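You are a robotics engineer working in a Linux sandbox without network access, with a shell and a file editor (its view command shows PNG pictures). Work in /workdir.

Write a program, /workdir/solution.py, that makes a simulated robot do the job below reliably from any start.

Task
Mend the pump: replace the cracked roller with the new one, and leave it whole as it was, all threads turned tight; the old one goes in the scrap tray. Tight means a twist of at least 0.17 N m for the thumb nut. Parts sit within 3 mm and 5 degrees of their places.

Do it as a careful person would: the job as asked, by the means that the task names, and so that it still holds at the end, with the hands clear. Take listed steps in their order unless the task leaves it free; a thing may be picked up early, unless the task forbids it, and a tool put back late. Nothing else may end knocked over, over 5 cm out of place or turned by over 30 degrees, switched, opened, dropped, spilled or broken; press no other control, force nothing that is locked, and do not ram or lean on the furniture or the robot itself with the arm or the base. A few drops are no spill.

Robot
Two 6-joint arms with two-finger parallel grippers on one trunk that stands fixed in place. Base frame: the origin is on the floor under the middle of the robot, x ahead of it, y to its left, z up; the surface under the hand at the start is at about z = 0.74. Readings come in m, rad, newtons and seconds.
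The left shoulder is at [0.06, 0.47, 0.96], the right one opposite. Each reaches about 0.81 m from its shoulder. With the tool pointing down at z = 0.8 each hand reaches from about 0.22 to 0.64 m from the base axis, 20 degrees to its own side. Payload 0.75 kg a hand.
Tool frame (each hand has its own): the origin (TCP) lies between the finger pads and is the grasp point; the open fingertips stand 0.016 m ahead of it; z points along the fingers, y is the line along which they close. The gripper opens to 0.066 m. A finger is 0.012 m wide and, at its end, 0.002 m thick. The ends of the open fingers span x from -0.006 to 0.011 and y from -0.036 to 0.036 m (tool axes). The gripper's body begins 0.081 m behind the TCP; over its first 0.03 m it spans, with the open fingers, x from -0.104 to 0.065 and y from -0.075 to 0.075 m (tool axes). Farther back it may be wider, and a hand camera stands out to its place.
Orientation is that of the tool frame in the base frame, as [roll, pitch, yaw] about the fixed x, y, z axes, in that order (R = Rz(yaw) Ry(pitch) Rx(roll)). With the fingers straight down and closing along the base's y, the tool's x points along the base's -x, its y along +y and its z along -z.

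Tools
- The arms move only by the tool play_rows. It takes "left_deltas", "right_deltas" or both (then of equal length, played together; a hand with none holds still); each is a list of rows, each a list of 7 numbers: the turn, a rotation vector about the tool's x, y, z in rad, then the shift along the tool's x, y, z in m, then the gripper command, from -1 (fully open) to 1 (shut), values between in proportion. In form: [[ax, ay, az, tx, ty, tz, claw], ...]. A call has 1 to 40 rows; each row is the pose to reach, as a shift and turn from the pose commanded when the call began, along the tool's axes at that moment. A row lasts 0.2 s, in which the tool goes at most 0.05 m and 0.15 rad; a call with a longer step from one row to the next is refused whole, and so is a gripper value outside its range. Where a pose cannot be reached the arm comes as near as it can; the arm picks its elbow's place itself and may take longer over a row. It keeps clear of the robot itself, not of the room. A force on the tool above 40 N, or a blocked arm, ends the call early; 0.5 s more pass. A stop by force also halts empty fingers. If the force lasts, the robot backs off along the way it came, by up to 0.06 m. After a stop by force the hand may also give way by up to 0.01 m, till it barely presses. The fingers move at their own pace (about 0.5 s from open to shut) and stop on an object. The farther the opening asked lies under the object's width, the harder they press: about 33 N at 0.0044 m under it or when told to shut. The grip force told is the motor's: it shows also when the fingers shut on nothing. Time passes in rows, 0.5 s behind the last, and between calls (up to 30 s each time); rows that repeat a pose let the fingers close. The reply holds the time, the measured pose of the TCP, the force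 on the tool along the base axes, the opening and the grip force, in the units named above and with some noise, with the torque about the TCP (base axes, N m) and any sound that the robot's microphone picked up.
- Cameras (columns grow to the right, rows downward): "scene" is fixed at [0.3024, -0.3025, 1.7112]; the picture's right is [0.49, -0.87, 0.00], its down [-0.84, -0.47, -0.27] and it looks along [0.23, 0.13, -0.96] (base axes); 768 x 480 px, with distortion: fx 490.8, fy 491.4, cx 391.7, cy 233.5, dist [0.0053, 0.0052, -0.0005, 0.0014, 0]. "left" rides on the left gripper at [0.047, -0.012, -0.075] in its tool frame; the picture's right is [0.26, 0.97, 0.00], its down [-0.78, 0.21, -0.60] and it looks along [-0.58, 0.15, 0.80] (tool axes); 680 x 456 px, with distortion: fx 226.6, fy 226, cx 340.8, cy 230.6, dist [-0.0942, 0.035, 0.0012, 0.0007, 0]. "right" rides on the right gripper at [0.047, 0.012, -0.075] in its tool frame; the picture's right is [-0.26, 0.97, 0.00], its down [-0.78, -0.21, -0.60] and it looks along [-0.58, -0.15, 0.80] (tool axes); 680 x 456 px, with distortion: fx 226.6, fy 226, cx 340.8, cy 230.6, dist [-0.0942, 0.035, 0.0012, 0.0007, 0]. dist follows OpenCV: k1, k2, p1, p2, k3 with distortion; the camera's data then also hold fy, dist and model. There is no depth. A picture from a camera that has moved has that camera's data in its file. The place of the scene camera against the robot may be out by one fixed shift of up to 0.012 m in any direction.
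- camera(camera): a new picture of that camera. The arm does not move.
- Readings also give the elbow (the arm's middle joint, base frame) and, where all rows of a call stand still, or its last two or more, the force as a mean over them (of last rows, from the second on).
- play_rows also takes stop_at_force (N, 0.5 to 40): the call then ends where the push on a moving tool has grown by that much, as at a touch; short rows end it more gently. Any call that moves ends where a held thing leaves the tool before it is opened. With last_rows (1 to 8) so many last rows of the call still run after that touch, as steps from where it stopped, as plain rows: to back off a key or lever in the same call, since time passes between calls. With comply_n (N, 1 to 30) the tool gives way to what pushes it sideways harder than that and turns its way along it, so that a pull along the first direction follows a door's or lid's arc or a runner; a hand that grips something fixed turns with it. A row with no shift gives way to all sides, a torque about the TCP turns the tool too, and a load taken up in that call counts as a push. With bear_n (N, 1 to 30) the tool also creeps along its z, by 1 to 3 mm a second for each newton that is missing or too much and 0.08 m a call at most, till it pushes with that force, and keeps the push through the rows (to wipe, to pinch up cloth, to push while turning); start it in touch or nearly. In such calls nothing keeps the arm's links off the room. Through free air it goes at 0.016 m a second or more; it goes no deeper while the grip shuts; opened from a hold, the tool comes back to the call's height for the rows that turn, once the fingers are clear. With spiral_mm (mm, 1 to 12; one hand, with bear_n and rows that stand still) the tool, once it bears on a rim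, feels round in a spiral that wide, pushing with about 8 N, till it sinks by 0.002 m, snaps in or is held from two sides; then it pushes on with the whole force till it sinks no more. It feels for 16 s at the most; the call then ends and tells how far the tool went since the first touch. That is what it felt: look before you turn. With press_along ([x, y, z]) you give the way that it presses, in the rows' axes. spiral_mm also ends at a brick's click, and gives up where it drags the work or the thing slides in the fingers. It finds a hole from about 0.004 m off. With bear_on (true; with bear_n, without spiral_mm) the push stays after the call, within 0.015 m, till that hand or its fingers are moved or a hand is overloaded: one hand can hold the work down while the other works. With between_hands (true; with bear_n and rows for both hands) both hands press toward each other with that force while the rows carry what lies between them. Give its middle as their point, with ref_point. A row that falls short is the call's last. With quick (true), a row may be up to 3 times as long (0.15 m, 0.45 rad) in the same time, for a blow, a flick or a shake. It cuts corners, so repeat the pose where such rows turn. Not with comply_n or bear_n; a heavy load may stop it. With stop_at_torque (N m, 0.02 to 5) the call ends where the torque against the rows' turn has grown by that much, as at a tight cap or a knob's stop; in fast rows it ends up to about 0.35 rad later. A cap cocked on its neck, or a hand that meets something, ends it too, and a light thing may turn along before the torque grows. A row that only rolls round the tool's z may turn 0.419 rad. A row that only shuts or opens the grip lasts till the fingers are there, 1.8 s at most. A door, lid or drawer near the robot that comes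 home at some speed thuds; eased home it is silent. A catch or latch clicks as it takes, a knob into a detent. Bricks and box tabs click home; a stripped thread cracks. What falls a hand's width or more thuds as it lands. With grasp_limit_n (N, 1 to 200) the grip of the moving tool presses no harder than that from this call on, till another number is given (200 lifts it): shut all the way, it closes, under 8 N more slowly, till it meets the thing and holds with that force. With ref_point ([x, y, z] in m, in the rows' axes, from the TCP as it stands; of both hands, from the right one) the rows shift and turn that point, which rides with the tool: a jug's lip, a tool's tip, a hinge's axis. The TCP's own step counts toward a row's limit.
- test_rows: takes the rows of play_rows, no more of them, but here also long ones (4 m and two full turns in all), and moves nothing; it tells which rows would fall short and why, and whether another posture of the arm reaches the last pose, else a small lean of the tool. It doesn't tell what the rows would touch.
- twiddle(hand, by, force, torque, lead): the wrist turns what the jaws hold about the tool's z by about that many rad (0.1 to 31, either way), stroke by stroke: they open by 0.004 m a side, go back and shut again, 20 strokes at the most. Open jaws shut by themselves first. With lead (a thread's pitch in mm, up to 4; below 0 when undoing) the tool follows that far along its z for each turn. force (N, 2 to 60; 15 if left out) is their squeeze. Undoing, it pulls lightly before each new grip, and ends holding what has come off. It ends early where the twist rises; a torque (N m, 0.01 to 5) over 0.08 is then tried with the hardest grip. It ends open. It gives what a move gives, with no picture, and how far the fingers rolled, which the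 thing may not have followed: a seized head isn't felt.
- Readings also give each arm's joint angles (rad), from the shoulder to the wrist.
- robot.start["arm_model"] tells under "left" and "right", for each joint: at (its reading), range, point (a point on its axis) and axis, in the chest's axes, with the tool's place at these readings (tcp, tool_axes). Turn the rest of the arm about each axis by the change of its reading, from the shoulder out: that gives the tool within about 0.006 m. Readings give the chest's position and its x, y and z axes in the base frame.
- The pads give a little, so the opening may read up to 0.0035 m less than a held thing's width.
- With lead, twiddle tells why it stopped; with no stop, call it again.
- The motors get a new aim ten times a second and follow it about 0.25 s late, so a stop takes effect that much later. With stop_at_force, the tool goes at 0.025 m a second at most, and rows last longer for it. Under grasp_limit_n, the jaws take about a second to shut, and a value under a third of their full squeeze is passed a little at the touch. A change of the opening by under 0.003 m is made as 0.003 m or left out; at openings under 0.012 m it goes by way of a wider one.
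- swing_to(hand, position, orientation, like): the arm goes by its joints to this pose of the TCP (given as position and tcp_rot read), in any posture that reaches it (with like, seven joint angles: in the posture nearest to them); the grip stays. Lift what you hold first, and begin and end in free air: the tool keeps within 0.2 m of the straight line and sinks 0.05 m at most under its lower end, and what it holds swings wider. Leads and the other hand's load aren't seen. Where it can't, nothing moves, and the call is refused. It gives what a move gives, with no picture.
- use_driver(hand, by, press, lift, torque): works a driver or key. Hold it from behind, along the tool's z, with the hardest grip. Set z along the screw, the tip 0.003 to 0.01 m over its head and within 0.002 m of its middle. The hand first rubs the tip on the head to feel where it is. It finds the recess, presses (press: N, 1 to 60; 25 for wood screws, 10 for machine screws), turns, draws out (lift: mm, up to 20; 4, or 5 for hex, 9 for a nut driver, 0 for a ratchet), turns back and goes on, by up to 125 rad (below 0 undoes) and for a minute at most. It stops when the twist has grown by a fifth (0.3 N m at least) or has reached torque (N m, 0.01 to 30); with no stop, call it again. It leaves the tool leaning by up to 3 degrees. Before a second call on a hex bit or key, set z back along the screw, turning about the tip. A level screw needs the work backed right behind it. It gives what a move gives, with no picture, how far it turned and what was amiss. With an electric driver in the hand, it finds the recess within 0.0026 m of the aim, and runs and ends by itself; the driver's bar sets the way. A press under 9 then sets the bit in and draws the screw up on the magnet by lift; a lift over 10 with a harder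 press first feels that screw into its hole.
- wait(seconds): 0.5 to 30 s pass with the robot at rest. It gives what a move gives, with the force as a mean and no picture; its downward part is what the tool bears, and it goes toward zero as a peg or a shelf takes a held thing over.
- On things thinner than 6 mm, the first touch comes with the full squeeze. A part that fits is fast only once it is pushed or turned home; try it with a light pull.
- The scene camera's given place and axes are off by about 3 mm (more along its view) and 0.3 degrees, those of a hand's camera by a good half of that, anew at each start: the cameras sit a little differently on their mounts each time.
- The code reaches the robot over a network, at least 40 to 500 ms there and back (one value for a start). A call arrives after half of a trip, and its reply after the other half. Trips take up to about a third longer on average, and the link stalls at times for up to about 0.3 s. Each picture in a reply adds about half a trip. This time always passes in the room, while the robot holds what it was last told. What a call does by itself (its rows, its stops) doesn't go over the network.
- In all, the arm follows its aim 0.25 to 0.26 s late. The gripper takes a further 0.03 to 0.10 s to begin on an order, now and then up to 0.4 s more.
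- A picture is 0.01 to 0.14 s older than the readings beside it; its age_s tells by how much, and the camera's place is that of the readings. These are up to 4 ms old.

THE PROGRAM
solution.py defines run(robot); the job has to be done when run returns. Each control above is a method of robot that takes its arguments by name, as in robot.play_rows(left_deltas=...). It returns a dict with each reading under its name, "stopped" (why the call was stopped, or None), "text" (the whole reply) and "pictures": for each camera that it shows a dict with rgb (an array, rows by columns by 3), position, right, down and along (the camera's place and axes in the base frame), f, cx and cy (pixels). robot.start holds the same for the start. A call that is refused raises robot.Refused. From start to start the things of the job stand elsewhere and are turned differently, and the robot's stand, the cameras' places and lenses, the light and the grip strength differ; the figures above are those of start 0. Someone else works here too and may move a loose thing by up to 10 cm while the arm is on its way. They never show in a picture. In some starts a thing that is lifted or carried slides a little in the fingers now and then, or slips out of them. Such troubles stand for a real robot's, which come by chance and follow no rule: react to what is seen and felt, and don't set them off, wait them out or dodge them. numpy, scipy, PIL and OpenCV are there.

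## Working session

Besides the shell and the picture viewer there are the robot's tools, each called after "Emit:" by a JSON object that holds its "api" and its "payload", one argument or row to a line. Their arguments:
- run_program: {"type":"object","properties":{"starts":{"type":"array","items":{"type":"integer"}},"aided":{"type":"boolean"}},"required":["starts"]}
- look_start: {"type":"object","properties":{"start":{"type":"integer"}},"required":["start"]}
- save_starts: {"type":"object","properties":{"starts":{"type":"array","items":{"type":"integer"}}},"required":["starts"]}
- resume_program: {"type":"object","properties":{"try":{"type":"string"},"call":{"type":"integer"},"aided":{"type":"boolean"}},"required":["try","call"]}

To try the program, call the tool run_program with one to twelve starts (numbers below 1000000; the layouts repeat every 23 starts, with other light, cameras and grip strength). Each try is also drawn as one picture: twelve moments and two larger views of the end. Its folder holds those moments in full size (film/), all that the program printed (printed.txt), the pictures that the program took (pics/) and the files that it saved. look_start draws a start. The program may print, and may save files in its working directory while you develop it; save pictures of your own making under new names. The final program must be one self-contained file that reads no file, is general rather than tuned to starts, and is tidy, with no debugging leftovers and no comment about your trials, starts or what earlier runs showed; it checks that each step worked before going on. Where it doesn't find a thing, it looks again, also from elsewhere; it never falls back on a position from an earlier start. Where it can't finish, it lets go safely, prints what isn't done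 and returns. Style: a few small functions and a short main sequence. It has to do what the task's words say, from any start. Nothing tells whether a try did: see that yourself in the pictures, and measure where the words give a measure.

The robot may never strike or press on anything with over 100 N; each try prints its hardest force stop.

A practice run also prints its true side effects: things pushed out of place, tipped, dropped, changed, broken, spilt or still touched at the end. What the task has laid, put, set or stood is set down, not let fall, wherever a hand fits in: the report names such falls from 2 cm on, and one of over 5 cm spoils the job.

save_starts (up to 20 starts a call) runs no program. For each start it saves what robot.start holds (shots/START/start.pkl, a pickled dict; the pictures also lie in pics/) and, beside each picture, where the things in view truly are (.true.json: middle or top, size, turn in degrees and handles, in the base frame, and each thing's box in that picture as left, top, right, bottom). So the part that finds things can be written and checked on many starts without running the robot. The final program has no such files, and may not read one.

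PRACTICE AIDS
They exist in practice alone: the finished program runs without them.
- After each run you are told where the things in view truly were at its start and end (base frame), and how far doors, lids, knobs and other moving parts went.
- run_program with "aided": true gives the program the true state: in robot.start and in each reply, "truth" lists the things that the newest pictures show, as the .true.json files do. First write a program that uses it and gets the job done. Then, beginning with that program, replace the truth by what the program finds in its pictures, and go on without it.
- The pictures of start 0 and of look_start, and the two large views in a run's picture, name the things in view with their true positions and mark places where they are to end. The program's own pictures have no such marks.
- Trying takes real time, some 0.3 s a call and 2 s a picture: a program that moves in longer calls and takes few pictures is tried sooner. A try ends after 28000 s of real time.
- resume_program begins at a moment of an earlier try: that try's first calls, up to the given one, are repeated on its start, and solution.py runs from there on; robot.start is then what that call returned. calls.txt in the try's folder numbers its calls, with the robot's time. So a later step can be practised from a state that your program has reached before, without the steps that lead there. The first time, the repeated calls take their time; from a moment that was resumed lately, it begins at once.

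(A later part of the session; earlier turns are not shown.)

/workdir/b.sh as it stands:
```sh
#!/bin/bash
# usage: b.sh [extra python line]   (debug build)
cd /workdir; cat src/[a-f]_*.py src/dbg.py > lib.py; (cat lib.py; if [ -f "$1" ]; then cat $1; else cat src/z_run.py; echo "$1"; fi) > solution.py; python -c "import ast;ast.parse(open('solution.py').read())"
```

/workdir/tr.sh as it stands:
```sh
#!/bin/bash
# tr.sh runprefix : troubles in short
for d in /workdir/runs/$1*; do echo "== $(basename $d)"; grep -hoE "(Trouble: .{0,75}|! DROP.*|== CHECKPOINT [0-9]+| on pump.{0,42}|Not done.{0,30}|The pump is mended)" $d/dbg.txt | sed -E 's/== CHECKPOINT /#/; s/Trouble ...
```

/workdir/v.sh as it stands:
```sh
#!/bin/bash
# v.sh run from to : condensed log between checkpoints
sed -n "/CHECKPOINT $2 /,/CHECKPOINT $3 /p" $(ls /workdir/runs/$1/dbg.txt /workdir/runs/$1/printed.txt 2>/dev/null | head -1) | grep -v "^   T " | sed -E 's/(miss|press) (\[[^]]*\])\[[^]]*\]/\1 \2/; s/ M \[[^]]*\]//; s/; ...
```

```bash
cd /workdir && ./v.sh 050_start2303 2 3 | cut -c1-170 | head -40; echo ......; ./v.sh 050_start2303 11 12 | cut -c1-170 | head -75; grep -h PUMP runs/050_start2303/dbg.txt; cat e23.py
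```

```text
== CHECKPOINT 2 call 18 t 28.5
 [0.17 0.15 0.89] sight [-2.5 -27. 0.2][0.3 5.4 -0.8] 0.89 chi 14
 [0.94 0.79] sight [1.9 -0.7 -1.5][0. 0.8 -0. ] 0.94 chi 3 [-2. 2. -19.7] [0.4 2.1 0.3] [-0.4 -0.9 -3.2] [1.6 2.3 0.9] [-1.1 -0.5 -0.1] [-0.3 -0. -2.5] [0. -0.5 2. ]
 measure thumb nut [-1.6 -0.6 0.9][0. 0. 0.1] 0.89 [1.3 -0.8 1.3]
stroke -0.40 twist 0.01 t 57.8 p [499.6 -6.1 857.9] op 0.0238 F [-15.2 -13.3 0. ] gf 33.4
[]
 measure thumb nut [13.4 1.4 -0.3][0.2 -1.4 -1.4] 0.7 [14.2 6.1 7. ] [14.2 6.1 7. ] [-0.6 4.7 4.6] [-0.5 5. 4.7] [-1.7 4.6 4.9] [5.5 -9.1 -2.5] [0.5 0.2 -1.6]
stroke -0.70 twist -0.04 t 74.8 p [510.7 -4.5 865.3] op 0.0 F [-14.2 -11.8 -2.6] gf 0.1
[]
Trouble: the fingers lost the thumb nut.
trouble t 74.8 p [510.7 -4.5 865.3] op 0.0 F [-14.2 -11.8 -2.6] gf 0.1
 [0.19 0.19 0.96] sight [-16.1 7.6 -0.1][0.1 -0. -13.4] 0.96 chi 1388
PUMP [499.5 52.6 740. ][0. 0. -58.9]
 [0.96 0.96] sight [0.1 -0.7 -0.3][0.2 -0.2 -0. ] 0.96 chi 0
 [0.95 0.95] sight [0.2 0.3 0. ][-0.3 0.2 0. ] 0.95 chi 0
 [0.97 0.97] sight [-0.5 -0.1 0.2][0.2 0.1 -0.1] 0.97 chi 0
 on pump thumb nut 1.0 [61. -0.1 111.6][-0.3 0.5 0.4]
 [0.93 0.93] sight [0.1 -0.2 -0.4][-0.1 -0.2 -0. ] 0.93 chi 0 [1. 0.1 -23.6] [1.1 1.1 2.5] [-0.5 0.2 -2.5]
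 measure thumb nut [-0.2 1. 1.1][-0. -0. 0.] 0.95 [-0.1 1.2 1.5]
stroke -0.40 twist -0.02 t 118.9 p [531.1 0.3 858.2] op 0.0238 F [-15.5 18.1 -1.2] gf 33.0
[]
 measure thumb nut [0.4 -0.3 0.5][0. -0. -0.] 0.9 [0.5 -1. 0.5]
stroke -0.66 twist -0.13 t 124.9 p [528.8 0.6 861.3] op 0.0238 F [-17.1 19.8 -1.1] gf 9.4
[]
 measure thumb nut [0.3 0.1 -0.1][-0. -0. -0.1] 0.93 [0.2 0.3 -3.1]
stroke -0.66 twist -0.02 t 131.3 p [530.7 0.1 864.8] op 0.0241 F [-6.6 10.4 0.4] gf 8.5
[]
 measure thumb nut [-0.7 0.2 -0.8][0. 0. -0.1] 0.93 [-0.3 -0.3 -0.4]
stroke -0.66 twist 0.03 t 137.8 p [529.9 0.3 860.5] op 0.0241 F [2.7 -3.5 0.1] gf 8.7
[]
 measure thumb nut [0.5 -0.3 1.2][-0. 0. -0.] 0.92 [2.3 -0.8 2.4]
stroke -0.66 twist -0.03 t 144.4 p [528. 0.5 858.9] op 0.0238 F [-1.1 1.4 0.2] gf 9.2
[]
 measure thumb nut [0.2 0. 0.2][0. -0. -0.] 0.95 [-0.8 0.1 -3.2]
stroke -0.66 twist -0.07 t 150.9 p [532.3 -0. 864.6] op 0.0241 F [-18.7 22.8 -2. ] gf 8.0
[]
 measure thumb nut [-0.1 -0.2 0.1][-0. -0. -0.1] 0.9 [-0.6 0. 0.1]
stroke -0.66 twist -0.05 t 157.4 p [530.7 0.3 861.2] op 0.0245 F [-12.4 15.5 -1.9] gf 8.8
[]
......

== CHECKPOINT 11 call 368 t 748.0
 find thumb nut 1 1.0 [309.8 -16.3 738.8][-0. -0. 157.4]
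 measure thumb nut [-0.6 1.2 2.1][-0. -0.1 -0.1] 1.0 [-2.1 3.6 -27.3] [0.6 -0.1 -0.6]
gripped t 761.4 p [308.9 -14.7 752.9] op 0.0234 F [1.6 -1.7 0.3] gf 33.0
 risen 0.0191 t 763.5 p [308.3 -13.3 772. ] op 0.0234 F [-0.1 0.5 -2.3] gf 33.4
 measure thumb nut [-0.5 0.4 0.7][0. -0. -0.1] 1.0
 [0.94 0.94] sight [0.1 -0.3 -0.6][-0.1 0. -0.1] 0.94 chi 1
 measure thumb nut [-0.9 0.7 -0.1][-0.1 -0.1 -0.1] 0.98 [1.4 -1. 2.4] [-0.5 0.6 1.7] [-0.3 -0.4 2.9] [1.1 -0.9 4.4] [-0.9 0.8 0.8] [-0.5 0.6 0.4]
 press [-0.6 0.7 -10.6] [7.4 -8. 0.4]
 press [-2.4 1.2 -8.2] [-14.3 13.1 -2.8]
 press [-1.7 2.2 -9.4] [-17.4 14.9 -3.5]
 [0.94 0.94] sight [-0.1 0. -0.1][-0. 0. -0.] 0.94 chi 0
 measure thumb nut [-0. 0.1 0.1][0. -0. -0.1] 1.0 [1.1 -1.5 -0.6] [-0.8 1. -1.9] [-0.2 -0.2 0.2]
 press [0.1 -0.5 -10.7] [16.1 -15.2 1.9]
 press [-3.2 3.6 -10.7] [-12.8 12.1 -1.5]
 [0.93 0.93] sight [-0.6 0.2 0.6][-0.3 -0.6 0.1] 0.93 chi 0
 measure thumb nut [0.2 -0.2 -0.1][0. -0. -0.1] 0.98 [0.4 -0.9 2.5] [-0.3 0.7 1.8] [0.3 -1.4 3.8] [-0.6 0.5 1.4] [0.5 -0.3 1.9]
 press [0.3 0.5 -9.1] [-7.1 7. -3.8]
 press [-0.8 1.1 -7.9] [-0.7 1. 3.6]
 press [-1.2 1.8 -8.1] [-15.1 13.3 -0.8]
 [0.94 0.94] sight [0.1 0.3 -0. ][-0.1 -0. -0. ] 0.94 chi 0
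 measure thumb nut [0.1 -0.1 -0. ][0. 0. -0.1] 0.98 [-0.2 -0.3 1.4]
 press [-0.9 -0.9 -9.6] [13.9 -13. 1.6]
 press [-1.5 0.2 -6.9] [4.4 -3.1 5.1]
 press [-1.7 0.8 -6.6] [12.7 -11.9 8.8]
 [0.96 0.96] sight [-0.1 0.2 -0.4][-0.1 -0. -0. ] 0.96 chi 0
 measure thumb nut [-0.8 0.9 -0.2][4.1 3.6 -0.1] 1.0 [0.2 0.8 -1.7] [0.3 -0.7 0.5] [-1.3 0.9 -2. ] [0.8 -0.4 0.4] [-0.4 0.3 -0.2]
 press [0.5 0.6 -11.2] [6.6 -6. 0.1]
 press [-0.6 0.8 -6.9] [-6.8 4.9 -0.1]
 press [-2.6 1.6 -6.9] [6.5 -6.7 6.7]
 [0.9 0.9] sight [-1.4 0.5 1.3][-0.4 -0.9 0.2] 0.9 chi 0
 measure thumb nut [0.1 -0.1 -0.1][0.1 0. 0. ] 0.9 [0.7 -0.8 5.7] [-1.1 0.1 -3.3] [0.8 -0.5 1.9] [1. -0.9 3.9] [0. 0. -0.]
 press [-1.1 0.8 -11. ] [13.7 -11.5 0.6]
 press [-0.9 1.1 -6.6] [-9. 7.3 -3.1]
 press [-0.9 1. -6.5] [-3.2 3.5 -0.5]
 [0.9 0.9] sight [-0.8 0.6 0.7][-0.2 -0.6 0.2] 0.9 chi 0
 measure thumb nut [-0.6 0.5 0.3][1.1 1.3 0.1] 1.0 [-0.5 0. -0.4] [2. -1.4 4. ] [-0.9 -0.5 -0.3] [-0.1 -1.2 0.5] [-0.2 -0.2 0.7]
 press [0.1 -1.3 -10.3] [13.3 -12.5 1. ]
 press [-0.3 0.5 -7.9] [-15.4 13. -2.5]
 press [-1. 0.9 -7.2] [-9.4 8. -0.1]
 [0.88 0.88] sight [-1.7 0.3 0.6][-0.2 -0.8 0.2] 0.88 chi 0
 measure thumb nut [0.1 -0.1 -0.1][0. 0. 0.] 1.0 [0.5 0.2 -2.4]
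 press [1. 1.5 -13.4] [-7.4 6.3 -2.3]
 press [-1.1 1.3 -7.2] [-1.3 0. -0.1]
 press [-1.9 1.6 -7.1] [1.8 -0.8 4.4]
Trouble: the thumb nut does not go onto its seat.
trouble t 869.9 p [532.6 -1. 885.1] op 0.0234 F [-2. 0.3 -0.7] gf 32.6
 measure thumb nut [0. -0. 0.][0. 0. 0.] 1.0
down t 884.1 p [310.4 -14.5 752.8] op 0.0234 F [-0.2 -1. 0.5] gf 33.1
[-0.3 -3.6 1.1][-0.7 -0.4 -0.3]
 measure thumb nut [0.2 -0.3 0.1][-0. -0. -0.] 1.0
 [0.96 0.96] sight [0.6 -0.1 0.8][0.1 -0.2 -0. ] 0.96 chi 2
 find thumb nut 1 1.0 [312.1 -15.2 738.7][-0. -0. 22.4]
 measure thumb nut [-1.3 0.9 2.4][-0. -0.1 -0. ] 1.0 [-3.2 1.7 -26.7] [1.3 -1.3 2.2] [0.1 -0.1 1.5]
gripped t 907.9 p [310.4 -14.5 751. ] op 0.0234 F [4.5 -8.1 0.1] gf 33.2
 risen 0.0222 t 910.0 p [310.6 -15.1 773.2] op 0.0234 F [3.1 -6.7 -1.5] gf 33.5
 measure thumb nut [-0.9 0.5 0.6][0. -0. 0.] 1.0
 [0.94 0.94] sight [-0.1 0.4 -0. ][-0. 0.1 -0. ] 0.94 chi 0
 measure thumb nut [-0.2 0.2 0.2][0. 0. -0.] 1.0 [1.3 -0.8 -0.3] [-1.8 0.7 -4.4] [0.9 -1. 3.3] [-0.5 0.2 2.3] [0.5 -0.2 3. ] [0.5 -0.7 5.3] [-1.1 1.1 -3.8] [-2. 0.8 -6. ]
 press [1.8 -2. -6.7] [14.4 -12.8 2.8]
 press [0.9 -0.6 -1.6] [6.9 -7.1 8.7]
 press [1. -0.7 -1.6] [15.7 -14. 9.8]
 [0.92 0.92] sight [-1. 0.8 0.5][-0.5 -0.5 0.1] 0.92 chi 0
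 measure thumb nut [-0.1 0.1 0.3][0. 0. 0.] 1.0
 [0.95 0.95] sight [0.3 -0.3 -0.3][-0. 0. -0.1] 0.95 chi 0
 measure thumb nut [-0.7 0.4 1.1][-0. -0.1 -0.1] 1.0
 [0.95 0.95] sight [0.1 0.1 -0.1][0. 0.1 -0.1] 0.95 chi 0 [0.4 -0.1 -24.8] [0.4 0.1 -1. ]
 measure thumb nut [-0.8 0.1 1. ][0.1 -0.1 -0.1] 0.82 [0.8 -1.7 8.2] [0.8 -1.7 8.2] [-0.9 1.6 -1.5]
stroke 0.25 twist 0.05 t 951.4 p [531.2 -0.4 867.5] op 0.0234 F [-16.1 12.5 -7.2] gf 32.8
[]
 measure thumb nut [-0.2 -0.7 0.4][0. 0. -0.1] 0.63 [1.7 -0.3 1.2]
stroke 0.67 twist 0.15 t 957.5 p [530.8 2.8 866.6] op 0.0241 F [-21.4 14.2 -7.7] gf 8.1
[]
 measure thumb nut [-0.3 0.2 -0.7][0. 0. -0.1] 0.7 [1.8 -0.5 2.2]
PUMP [481.6  54.2 740. ][  0.    0.  -72.3]
PUMP [499.5  52.6 740. ][  0.    0.  -58.9]
def run(robot):
    rng=np.random.default_rng(int(robot.start['pictures']['scene']['rgb'].sum()))
    robot = Counting(robot)
    job = Job(robot)
    steps = list(job.steps())
    while steps:
        step=steps[0]; DROP.clear()
        if len(step)>2 and rng.random()<.6:
            off=step[1].__name__ in('take_off','scrap')
            DROP[:]=job,step[2],(rng.uniform(.03,.085) if off else rng.uniform(0,.08)) if step[2] is job.cover else rng.uniform(.05,.12) if off else rng.uniform(0.1,.55)
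        if not job.attempt(*step[1:]): break
        steps.pop(0)
        checkpoint(job, str(14 - len(steps)))
    with suppress(Trouble, robot.Refused):
        if steps:
            job.recover()
        job.hand.park()
    print("Not done: " + steps[0][0] + str(len(steps)) if steps else "The pump is mended.")
    dump(LOG, 'log.pkl'); dump(MOVES, 'moves.pkl')
```

```bash
cd /workdir && ./b.sh e23.py
```

```text
(no output)
```

Emit:
{"api": "run_program", "payload": {
  "starts": [2319,4412,4435,4403,4394,4408,4413,4398],
  "aided": true
}}

```text
start 2319: the program ran to its end; ended at 1251 s after 531 calls; force stops 0; side effects: none; picture: runs/052_start2319/film.png
truly, at the start (base frame, m): dosing pump housing middle [0.355, -0.016, 0.801], turned -140.0 degrees; pump roller middle [0.372, -0.01, 0.82], turned -140.0 degrees; new roller middle [0.578, 0.222, 0.762], turned 91.0 degrees; roller bridge middle [0.359, -0.021, 0.84], turned -140.0 degrees; pump cover middle [0.359, -0.021, 0.841], turned -140.0 degrees; thumb nut middle [0.406, 0.018, 0.86], turned -140.0 degrees; thumb nut middle [0.312, -0.06, 0.86], turned -140.0 degrees; cracked roller middle [0.345, -0.032, 0.82], turned -140.0 degrees; scrap tray top [0.549, -0.264, 0.744], turned -88.0 degrees; doser spares board middle [0.53, 0.239, 0.75], turned -78.0 degrees; scrap tray middle [0.549, -0.264, 0.752], turned -88.0 degrees
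truly, at the end (base frame, m): dosing pump housing middle [0.356, -0.015, 0.801], turned -140.0 degrees; pump roller middle [0.374, -0.009, 0.82], turned -140.0 degrees; new roller middle [0.347, -0.03, 0.82], turned 34.0 degrees; roller bridge middle [0.361, -0.019, 0.84], turned -141.0 degrees; pump cover middle [0.36, -0.02, 0.841], turned -141.0 degrees; thumb nut middle [0.407, 0.019, 0.86], turned -161.0 degrees; thumb nut middle [0.313, -0.058, 0.86], turned -150.0 degrees; cracked roller middle [0.552, -0.265, 0.758], turned -168.0 degrees; scrap tray top [0.549, -0.264, 0.744], turned -88.0 degrees; scrap tray middle [0.549, -0.264, 0.752], turned -88.0 degrees; doser spares board middle [0.53, 0.239, 0.75], turned -78.0 degrees
The pump is mended.

start 4412: the program ran to its end; ended at 2165 s after 920 calls; force stops 0; side effects: none; picture: runs/052_start4412/film.png
truly, at the start (base frame, m): dosing pump housing middle [0.355, -0.016, 0.801], turned -140.0 degrees; pump roller middle [0.372, -0.01, 0.82], turned -140.0 degrees; new roller middle [0.578, 0.222, 0.762], turned 91.0 degrees; roller bridge middle [0.359, -0.021, 0.84], turned -140.0 degrees; pump cover middle [0.359, -0.021, 0.841], turned -140.0 degrees; thumb nut middle [0.406, 0.018, 0.86], turned -140.0 degrees; thumb nut middle [0.312, -0.06, 0.86], turned -140.0 degrees; cracked roller middle [0.345, -0.032, 0.82], turned -140.0 degrees; scrap tray top [0.549, -0.264, 0.744], turned -88.0 degrees; doser spares board middle [0.53, 0.239, 0.75], turned -78.0 degrees; scrap tray middle [0.549, -0.264, 0.752], turned -88.0 degrees
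truly, at the end (base frame, m): dosing pump housing middle [0.355, -0.014, 0.801], turned -138.0 degrees; pump roller middle [0.372, -0.007, 0.82], turned -138.0 degrees; new roller middle [0.347, -0.029, 0.82], turned 38.0 degrees; roller bridge middle [0.36, -0.018, 0.84], turned -138.0 degrees; pump cover middle [0.36, -0.019, 0.841], turned -138.0 degrees; thumb nut middle [0.405, 0.023, 0.86], turned 30.0 degrees; cracked roller middle [0.552, -0.261, 0.758], turned -166.0 degrees; scrap tray top [0.549, -0.264, 0.744], turned -88.0 degrees; scrap tray middle [0.549, -0.264, 0.752], turned -88.0 degrees; doser spares board middle [0.53, 0.239, 0.75], turned -78.0 degrees
Not done: screw a thumb nut on tight2

start 4435: the program ran to its end; ended at 1218 s after 617 calls; force stops 0; side effects: none; picture: runs/052_start4435/film.png
truly, at the start (base frame, m): dosing pump housing middle [0.355, -0.016, 0.801], turned -140.0 degrees; pump roller middle [0.372, -0.01, 0.82], turned -140.0 degrees; new roller middle [0.578, 0.223, 0.762], turned 91.0 degrees; roller bridge middle [0.359, -0.021, 0.84], turned -140.0 degrees; pump cover middle [0.359, -0.021, 0.841], turned -140.0 degrees; thumb nut middle [0.406, 0.018, 0.86], turned -140.0 degrees; thumb nut middle [0.312, -0.06, 0.86], turned -140.0 degrees; cracked roller middle [0.345, -0.032, 0.82], turned -140.0 degrees; scrap tray top [0.549, -0.264, 0.744], turned -88.0 degrees; doser spares board middle [0.53, 0.239, 0.75], turned -78.0 degrees; scrap tray middle [0.549, -0.264, 0.752], turned -88.0 degrees
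truly, at the end (base frame, m): dosing pump housing middle [0.355, -0.016, 0.801], turned -139.0 degrees; pump roller middle [0.371, -0.009, 0.82], turned -139.0 degrees; new roller middle [0.346, -0.031, 0.82], turned 23.0 degrees; roller bridge middle [0.359, -0.019, 0.84], turned -140.0 degrees; pump cover middle [0.359, -0.019, 0.841], turned -139.0 degrees; thumb nut middle [0.405, 0.02, 0.86], turned -149.0 degrees; thumb nut middle [0.312, -0.06, 0.86], turned 160.0 degrees; cracked roller middle [0.552, -0.266, 0.758], turned 81.0 degrees; scrap tray top [0.55, -0.265, 0.744], turned -88.0 degrees; scrap tray middle [0.55, -0.265, 0.752], turned -88.0 degrees; doser spares board middle [0.53, 0.239, 0.75], turned -78.0 degrees
The pump is mended.

start 4403: the program ran to its end; ended at 853 s after 437 calls; force stops 0; side effects: none; picture: runs/052_start4403/film.png
truly, at the start (base frame, m): dosing pump housing middle [0.417, 0.053, 0.801], turned -144.0 degrees; pump roller middle [0.434, 0.058, 0.82], turned -144.0 degrees; new roller middle [0.553, 0.267, 0.762], turned 52.0 degrees; roller bridge middle [0.421, 0.048, 0.84], turned -144.0 degrees; pump cover middle [0.421, 0.048, 0.841], turned -144.0 degrees; thumb nut middle [0.47, 0.084, 0.86], turned -144.0 degrees; thumb nut middle [0.371, 0.012, 0.86], turned -144.0 degrees; cracked roller middle [0.407, 0.038, 0.82], turned -144.0 degrees; scrap tray top [0.497, -0.268, 0.744], turned -87.0 degrees; doser spares board middle [0.501, 0.236, 0.75], turned -108.0 degrees; scrap tray middle [0.497, -0.268, 0.752], turned -87.0 degrees
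truly, at the end (base frame, m): dosing pump housing middle [0.417, 0.054, 0.801], turned -143.0 degrees; pump roller middle [0.434, 0.059, 0.82], turned -143.0 degrees; new roller middle [0.407, 0.038, 0.82], turned 103.0 degrees; roller bridge middle [0.422, 0.049, 0.84], turned -143.0 degrees; pump cover middle [0.421, 0.048, 0.841], turned -143.0 degrees; thumb nut middle [0.47, 0.085, 0.86], turned -151.0 degrees; thumb nut middle [0.372, 0.012, 0.86], turned -154.0 degrees; cracked roller middle [0.5, -0.271, 0.758], turned 57.0 degrees; scrap tray top [0.497, -0.268, 0.744], turned -87.0 degrees; scrap tray middle [0.497, -0.268, 0.752], turned -87.0 degrees; doser spares board middle [0.501, 0.236, 0.75], turned -108.0 degrees
The pump is mended.

start 4394: the program ran to its end; ended at 869 s after 381 calls; force stops 0; side effects: none; picture: runs/052_start4394/film.png
truly, at the start (base frame, m): dosing pump housing middle [0.429, 0.052, 0.801], turned -135.0 degrees; pump roller middle [0.445, 0.06, 0.82], turned -135.0 degrees; new roller middle [0.603, 0.219, 0.751], turned 87.0 degrees; roller bridge middle [0.433, 0.048, 0.84], turned -135.0 degrees; pump cover middle [0.433, 0.048, 0.841], turned -135.0 degrees; thumb nut middle [0.476, 0.091, 0.86], turned -135.0 degrees; thumb nut middle [0.39, 0.005, 0.86], turned -135.0 degrees; cracked roller middle [0.421, 0.036, 0.82], turned -135.0 degrees; scrap tray top [0.525, -0.238, 0.744], turned -85.0 degrees; scrap tray middle [0.525, -0.238, 0.752], turned -85.0 degrees; doser spares board middle [0.531, 0.244, 0.75], turned -90.0 degrees
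truly, at the end (base frame, m): dosing pump housing middle [0.428, 0.054, 0.801], turned -133.0 degrees; pump roller middle [0.444, 0.062, 0.82], turned -133.0 degrees; new roller middle [0.564, 0.374, 0.754], turned -4.0 degrees; roller bridge middle [0.432, 0.05, 0.84], turned -133.0 degrees; pump cover middle [0.432, 0.05, 0.841], turned -133.0 degrees; thumb nut middle [0.365, 0.281, 0.749], turned -133.0 degrees; thumb nut middle [0.391, 0.005, 0.866], turned -89.0 degrees; cracked roller middle [0.421, 0.037, 0.82], turned -133.0 degrees; scrap tray top [0.525, -0.238, 0.744], turned -85.0 degrees; doser spares board middle [0.531, 0.244, 0.75], turned -90.0 degrees; scrap tray middle [0.525, -0.238, 0.752], turned -85.0 degrees
Not done: take off the thumb nut11

start 4408: the program ran to its end; ended at 874 s after 367 calls; force stops 0; side effects: none; picture: runs/052_start4408/film.png
truly, at the start (base frame, m): dosing pump housing middle [0.434, -0.002, 0.801], turned -114.0 degrees; pump roller middle [0.447, 0.011, 0.82], turned -114.0 degrees; new roller middle [0.586, 0.196, 0.754], turned -149.0 degrees; roller bridge middle [0.44, -0.004, 0.84], turned -114.0 degrees; pump cover middle [0.44, -0.004, 0.841], turned -114.0 degrees; thumb nut middle [0.465, 0.051, 0.86], turned -114.0 degrees; thumb nut middle [0.414, -0.06, 0.86], turned -114.0 degrees; cracked roller middle [0.432, -0.02, 0.82], turned -114.0 degrees; scrap tray top [0.524, -0.311, 0.744], turned -72.0 degrees; scrap tray middle [0.524, -0.311, 0.752], turned -72.0 degrees; doser spares board middle [0.495, 0.228, 0.75], turned -68.0 degrees
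truly, at the end (base frame, m): dosing pump housing middle [0.431, 0.003, 0.801], turned -110.0 degrees; pump roller middle [0.442, 0.017, 0.82], turned -110.0 degrees; new roller middle [0.586, 0.196, 0.754], turned -149.0 degrees; roller bridge middle [0.426, -0.486, 0.745], turned 167.0 degrees; pump cover middle [0.698, -0.166, 0.783], turned -84.0 degrees; thumb nut middle [0.368, 0.273, 0.749], turned -99.0 degrees; thumb nut middle [0.401, -0.175, 0.753], turned 103.0 degrees; cracked roller middle [0.431, -0.015, 0.82], turned -110.0 degrees; scrap tray top [0.524, -0.311, 0.744], turned -72.0 degrees; scrap tray middle [0.524, -0.311, 0.752], turned -72.0 degrees; doser spares board middle [0.495, 0.228, 0.75], turned -68.0 degrees
Not done: take off the cover10

start 4413: the program ran to its end; ended at 1409 s after 670 calls; force stops 0; side effects: none; picture: runs/052_start4413/film.png
truly, at the start (base frame, m): dosing pump housing middle [0.441, -0.035, 0.801], turned -97.0 degrees; pump roller middle [0.449, -0.019, 0.82], turned -97.0 degrees; new roller middle [0.545, 0.249, 0.762], turned 59.0 degrees; roller bridge middle [0.447, -0.036, 0.84], turned -97.0 degrees; pump cover middle [0.447, -0.036, 0.841], turned -97.0 degrees; thumb nut middle [0.454, 0.024, 0.86], turned -97.0 degrees; thumb nut middle [0.44, -0.097, 0.86], turned -97.0 degrees; cracked roller middle [0.445, -0.053, 0.82], turned -97.0 degrees; scrap tray top [0.57, -0.223, 0.744], turned -123.0 degrees; doser spares board middle [0.516, 0.237, 0.75], turned -117.0 degrees; scrap tray middle [0.57, -0.223, 0.752], turned -123.0 degrees
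truly, at the end (base frame, m): dosing pump housing middle [0.44, -0.034, 0.801], turned -96.0 degrees; pump roller middle [0.448, -0.018, 0.82], turned -96.0 degrees; new roller middle [0.444, -0.051, 0.82], turned 157.0 degrees; roller bridge middle [0.446, -0.034, 0.84], turned -95.0 degrees; pump cover middle [0.447, -0.035, 0.841], turned -96.0 degrees; thumb nut middle [0.452, 0.026, 0.86], turned -109.0 degrees; thumb nut middle [0.44, -0.095, 0.86], turned -87.0 degrees; doser spares board middle [0.516, 0.237, 0.75], turned -117.0 degrees; scrap tray middle [0.57, -0.223, 0.752], turned -123.0 degrees
The pump is mended.

start 4398: the program ran to its end; ended at 847 s after 417 calls; force stops 0; side effects: none; picture: runs/052_start4398/film.png
truly, at the start (base frame, m): dosing pump housing middle [0.456, -0.063, 0.801], turned -145.0 degrees; pump roller middle [0.474, -0.058, 0.82], turned -145.0 degrees; new roller middle [0.585, 0.178, 0.762], turned 48.0 degrees; roller bridge middle [0.46, -0.068, 0.84], turned -145.0 degrees; pump cover middle [0.46, -0.068, 0.841], turned -145.0 degrees; thumb nut middle [0.51, -0.033, 0.86], turned -145.0 degrees; thumb nut middle [0.41, -0.103, 0.86], turned -145.0 degrees; cracked roller middle [0.445, -0.078, 0.82], turned -145.0 degrees; scrap tray top [0.57, -0.377, 0.744], turned -107.0 degrees; doser spares board middle [0.552, 0.147, 0.75], turned -73.0 degrees; scrap tray middle [0.57, -0.377, 0.752], turned -107.0 degrees
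truly, at the end (base frame, m): dosing pump housing middle [0.457, -0.064, 0.801], turned -145.0 degrees; new roller middle [0.285, 0.025, 0.754], turned 15.0 degrees; roller bridge middle [0.46, -0.068, 0.84], turned -145.0 degrees; pump cover middle [0.416, -0.497, 0.766], turned 177.0 degrees; thumb nut middle [0.348, -0.26, 0.749], turned -155.0 degrees; scrap tray top [0.57, -0.377, 0.744], turned -107.0 degrees; scrap tray middle [0.57, -0.377, 0.752], turned -107.0 degrees
Not done: take off the cover10
```

```bash
cd /workdir && ./tr.sh 052
```

```text
== 052_start2319
#1 #2 #3 ! DROP thumb nut   on 0.3 [-59. -1.5 113.6]  on 0.55 [-3.6 15.4 72.7]  on 0.99 [-68.5 -38.4 62.1] #4 #5 ! DROP bridge   on 0.0 [-1.9 -0.7 95.1]  on 0.98 [-27.2 -30.2 74.8] #6 #7 #8 #9 ! DROP bridge   on 0.0 [ 0.3 -2. 90.1]  on 0.99 [-35.4 -50.4 62.5] #10 ! DROP cover  #11 ! DROP thumb nut  #12 #13 #14 The pump is mended 
== 052_start4394
#1 #2 ! DROP thumb nut   on 1.0 [ 61.2 0.2 117.3] #3 ! DROP thumb nut T:the thumb nut is not in the fingers. T:the thumb nut is nowhere to be seen. T:the thumb nut is nowhere to be seen. T:the thumb nut is nowhere to be seen. T:the thumb nut is nowhere to be seen. Not done: take off the thumb nut11 
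== 052_start4398
#1 #2 ! DROP thumb nut   on 0.9 [ 63.1 0.4 115.1] #3 #4 T:the cover is not in the fingers. ! DROP cover  T:the cover is nowhere to be seen. T:the cover is nowhere to be seen. T:the cover is nowhere to be seen. Not done: take off the cover10 
== 052_start4403
#1 #2 #3 #4 #5 #6 #7 ! DROP cracked roller   on 0.82 [-17.7 0.3 67. ] #8 #9 ! DROP bridge  #10 ! DROP cover  #11 #12 #13 #14 The pump is mended 
== 052_start4408
#1 #2 #3 ! DROP thumb nut   on 0.29 [-58.7 0.6 112.4]  on 0.37 [-24.3 8.5 112.6]  on 0.46 [-11. 9.1 102.5]  on 0.34 [ 57.9 -29.7 70.4] #4 ! DROP cover  T:the cover is nowhere to be seen. T:the cover is nowhere to be seen. T:the cover is nowhere to be seen. T:the cover is not where it should be. Not done: take off the cover10 
== 052_start4412
#1 #2 ! DROP thumb nut   on 0.12 [ 63. 1.3 117. ]  on 0.56 [42.2 44.9 78.2]  on 0.59 [61. 56.2 75.9]  on 0.72 [-2.7 39.7 74.9] T:the thumb nut is not where it should be.  on 0.2 [ 62.3 1.2 117.8]  on 0.8 [54.3 41. 73. ] #3 ! DROP thumb nut   on 0.22 [-59.7 -1.1 115.1]  on 0.52 [-14.1 6.9 118.6]  on 0.54 [ 1.5 15.6 72.2]  on 0.59 [-3. 39.6 76. ] T:the thumb nut is nowhere to be seen.  on 0.31 [-58.3 -1.2 115.3]  on 0.48 [-13.7 6.6 120.4]  on 0.63 [ 1.5 16.3 71.7]  on 0.37 [ 33.4 -9. 125.2] T:the thumb nut is nowhere to be seen.  on 0.25 [-58.8 -0.9 114.8]  on 0.5 [-14.5 24. 124.4]  on 0.56 [ 1.9 15.7 72.7]  on 0.67 [-2.5 39.8 74.2] T:the thumb nut is not where it should be.  on 0.29 [-59.4 -1. 116. ]  on 0.53 [-14.7 24.4 122.5]  on 0.54 [ 3. 16.8 69.6]  on 0.63 [-2.8 40.2 73.1] #4 ! DROP cover  #5 ! DROP bridge   on 0.0 [-2.2 -1.2 94.3]  on 0.0 [14.1 15. 65.6]  on 0.0 [10.9 27.3 65.6]  on 0.0 [-48.6 -47.9 60.7] #6 #7 #8 #9 ! DROP bridge   on 0.0 [ 0.1 -2.6 92.8]  on 0.0 [ 1. -19.1 64. ]  on 0.0 [-0.6 3.4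 64.7]  on 0.0 [89.1 -6.4 61.1] #10 ! DROP cover  #11 #12 T:the thumb nut is nowhere to be seen. T:the thumb nut is nowhere to be seen. T:the thumb nut is nowhere to be seen. T:the thumb nut is nowhere to be seen. T:the thumb nut is nowhere to be seen. Not done: screw a thumb nut on tight2 
== 052_start4413
#1 #2 ! DROP thumb nut   on 1.0 [ 60.7 0.3 117.9] #3 ! DROP thumb nut   on 0.18 [-63.6 -0.2 119.5]  on 0.48 [ 7.6 41.6 75. ]  on 0.46 [-11.2 10. 102.9]  on 0.39 [ 61.6 -33.6 66.1] #4 T:(right hand): the held thing left the tool; the commanded  #5 #6 #7 #8 ! DROP new roller   on 0.0 [-18.4 0.9 69.4]  on 0.39 [ 1.8 6.8 108.9]  on 0.0 [24.1 79.8 72.7]  on 0.4 [ -0.3 -1.7 123.5] #9 #10 #11 #12 ! DROP thumb nut   on 0.2 [-57.6 1.5 120.4]  on 0.3 [ 39. -18.8 96. ]  on 0.45 [-10.3 9.8 100.8]  on 0.38 [76.4 -7.5 93.3] T:the thumb nut is not where it should be. #13 #14 The pump is mended 
== 052_start4435
#1 #2 ! DROP thumb nut   on 0.96 [ 61.9 0.3 116.4] #3 #4 #5 #6 #7 ! DROP cracked roller   on 0.0 [-17.9 -4.6 67.3]  on 0.0 [ 41.6 -18.3 96.5]  on 0.0 [-19.6 21.3 97.1]  on 0.0 [-0.5 11.7 93. ] #8 ! DROP new roller T:the new roller does not sit as it should.  on 0.94 [-17.9 0. 71.6] #9 #10 ! DROP cover  #11 #12 ! DROP thumb nut   on 0.18 [-58.9 0. 112.9]  on 0.36 [ 81.8 2.3 103.2]  on 0.49 [-3.9 15.4 72.6]  on 0.95 [-73.5 -41.4 62.3] #13 #14 The pump is mended 
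```

```bash
cd /workdir && ./v.sh 052_start4394 3 4 | grep -A14 "DROP" | cut -c1-170 | head -30; echo ....; ./v.sh 052_start4398 4 5 | cut -c1-170 | head -50; echo ...; ./v.sh 052_start4412 3 4 | grep find | awk '$5>0.6' | cut -c1-170 | head; ./v.sh 052_start4412 2 3 | tail -5 | cut -c1-170;  ./v.sh 052_start4413 13 14
```

```text
! DROP thumb nut
Trouble: the thumb nut is not in the fingers.
trouble t 382.3 p [331.7 -269.1 765.1] op 0.0 F [4.3 1.9 -1.6] gf 26.3
 [0.94 0.94] sight [-0.3 -0.3 -0.2][0.1 -0.1 -0.3] 0.94 chi 0
 find thumb nut 0 0 0
 find thumb nut 1 0.45 [726.8 222.2 753.8][-53.4 -89.6 89.6]
 find thumb nut 0 0 0
 find thumb nut 1 0.0 0.0
 find thumb nut 1 0.0 0.0
 find thumb nut 1 0.0 0.0
 find thumb nut 0 0 0
 find thumb nut 2 0.56 [717.3 213.2 753.6][21.7 115.7 115.7]
 find thumb nut 1 0.38 [720.3 217.9 739.4][0. -0. 40.7]
 find thumb nut 0 0 0
 find thumb nut 0 0 0
....

== CHECKPOINT 4 call 210 t 424.2
 [0.97 0.97] sight [0.2 0.4 -0.3][-0.2 0.2 -0.1] 0.97 chi 1 [1.2 0. -22.9] [0.2 0.4 -0.5]
gripped t 434.1 p [465.7 -65.2 857.5] op 0.0112 F [-14.3 -14.8 -0.2] gf 32.9
 risen 0.0219 t 436.6 p [464. -66. 879.4] op 0.0 F [0.4 0.1 -0.2] gf 22.9 ['stopped in row 8 (right hand): the held thing left the tool']
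Trouble: the cover is not in the fingers.
trouble t 436.6 p [464. -66. 879.4] op 0.0 F [0.4 0.1 -0.2] gf 22.9 ['stopped in row 8 (right hand): the held thing left the tool']
 [0.95 0.95] sight [0.2 -0.6 0.3][0.1 0. -0. ] 0.95 chi 0
 [0.97 0.97] sight [-0. 0.2 -0.1][-0.1 0. 0. ] 0.97 chi 0 [-1. -0.2 -14.9] [1. 1.2 0.3]
grope t 453.2 p [464.5 -67.3 870.1] op 0.0358 F [2.4 4.7 0.5] gf 0.0
grope t 454.8 p [465. -68.1 864.8] op 0.0358 F [8.1 7.7 1.1] gf 0.0
grope t 456.4 p [464.7 -68.4 857.2] op 0.0358 F [0.2 -0.4 -1.5] gf 0.0
grope t 457.9 p [465.7 -67.4 857.3] op 0.0358 F [-3.4 -5.6 -1.3] gf 0.0
grope t 459.7 p [465. -67.9 855.7] op 0.0278 F [3.4 4.3 0.1] gf 0.1
grope t 461.7 p [465.4 -66.8 857.4] op 0.0198 F [10.9 12.1 3.3] gf 0.1
grope t 463.5 p [465.1 -66.4 857.3] op 0.0112 F [-11.2 -10.7 0.1] gf 33.1
gripped t 464.5 p [465. -66.6 857.3] op 0.0112 F [-12.1 -12.2 -0.4] gf 33.3
 risen 0.0245 t 466.7 p [464.4 -66.8 881.8] op 0.0112 F [7.9 8.5 -0.5] gf 32.9
 measure cover [1.6 0.8 -0.5][-0. -0.3 -0. ] 0.69
! DROP cover
Trouble: injected drop.
trouble t 470.0 p [474.9 -88.3 928.9] op 0.0 F [4.9 5.1 -4.9] gf 24.9
 [0.96 0.96] sight [0.1 -0. 0.4][0.1 0.1 -0.1] 0.96 chi 0
 [0.96 0.96] sight [0.1 0. -0.3][-0.1 0. 0. ] 0.96 chi 0 [-0.1 -0.4 -15. ] [0.7 1. -0.2]
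grope t 484.2 p [465.4 -66.5 868.1] op 0.0358 F [13.1 12.1 2.7] gf 0.0
grope t 486.1 p [466.1 -65.8 864.5] op 0.0358 F [-12.3 -12.4 -2.9] gf 0.1
grope t 487.6 p [467.3 -65. 860.4] op 0.0358 F [-7.7 -7.6 -1.6] gf 0.1
grope t 489.2 p [468.1 -64. 857.9] op 0.0358 F [-7.2 -6.6 -2.4] gf 0.0
grope t 491.0 p [468. -63.4 856.2] op 0.0278 F [7. 8.2 1. ] gf 0.0
grope t 492.8 p [468.5 -62.9 855.9] op 0.0198 F [6. 5.6 0.3] gf 0.0
grope t 494.6 p [469.3 -62.8 857.5] op 0.0112 F [8.7 7.5 1.6] gf 32.8
gripped t 495.6 p [469.4 -62.7 857.5] op 0.0112 F [8.8 8.2 1.3] gf 32.7
 risen 0.0226 t 497.9 p [468.5 -63.6 880. ] op 0.0112 F [5.4 4.6 -2.2] gf 33.3
 measure cover [-3.6 -2.7 0.7][-0.9 1.3 -0.1] 0.7
 measure cover [-0.3 0.1 -0.1][0.1 0. 0.2] 0.86
down t 508.3 p [427.6 -490.1 782.2] op 0.0112 F [1.4 0.9 7.2] gf 33.2
[4.5 0.2 1.4][0.3 -0.9 0.2]
 measure cover [-1.1 -2.6 0.3][1. -0.3 0.5] 0.76
 find cover 0 0 0
 find cover 0 0 0
 find cover 4 0.44 [756.9 -114.3 743.2][-0. -0. 30.3]
 find cover 0 0 0
 find cover 4 0.7 [417.3 -496.9 741.7][0. 0. -2.3]
 find cover 0 0 0
 find cover 2 0.23 [725.8 -54.8 741.4][0. -0. 11.8]
 find cover 3 0.19 [685.2 160.9 738.7][-0. -0. 23.6]
 find cover 0 0 0
 find cover 1 0.26 [676.9 237.9 737.5][0. 0. 21.5]
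 find cover 4 0.64 [397.1 -36.6 739.6][0. -0. 70.3]
 find cover 4 0.17 [682.4 79.6 738.6][-0. 0. 60.6]
...
 find thumb nut 1 0.7 [541.6 -427.8 752.4][50.1 93.1 93.1]
 find thumb nut 1 0.7 [541.8 -427.6 752.5][50.8 92.4 92.4]
 find thumb nut 1 0.7 [541.8 -427.7 752.7][50.4 92.8 92.8]
 find thumb nut 1 1.0 [541.5 -427.2 752.8][50.1 93.1 93.1]
down t 319.5 p [550.9 -419.7 753.4] op 0.0237 F [6.4 -2.1 4.4] gf 33.2
[2.3 1.1 0.5][0.4 -0.3 -0.2]
 measure thumb nut [0.8 -2. 0.6][-0.1 0.1 1.9] 0.84
 find thumb nut 1 1.0 [542.7 -427.6 752.9][49.9 93.3 93.3]
== CHECKPOINT 3 call 134 t 329.7

== CHECKPOINT 13 call 665 t 1399.8
 find scrap tray 1 0.97 [572.5 -230.3 738.3][-0.1 0.1 56.2]
 find cracked roller 1 1.0 [571.2 -230.2 739.9][-0. -0. 104.6]
== CHECKPOINT 14 call 669 t 1406.7
```

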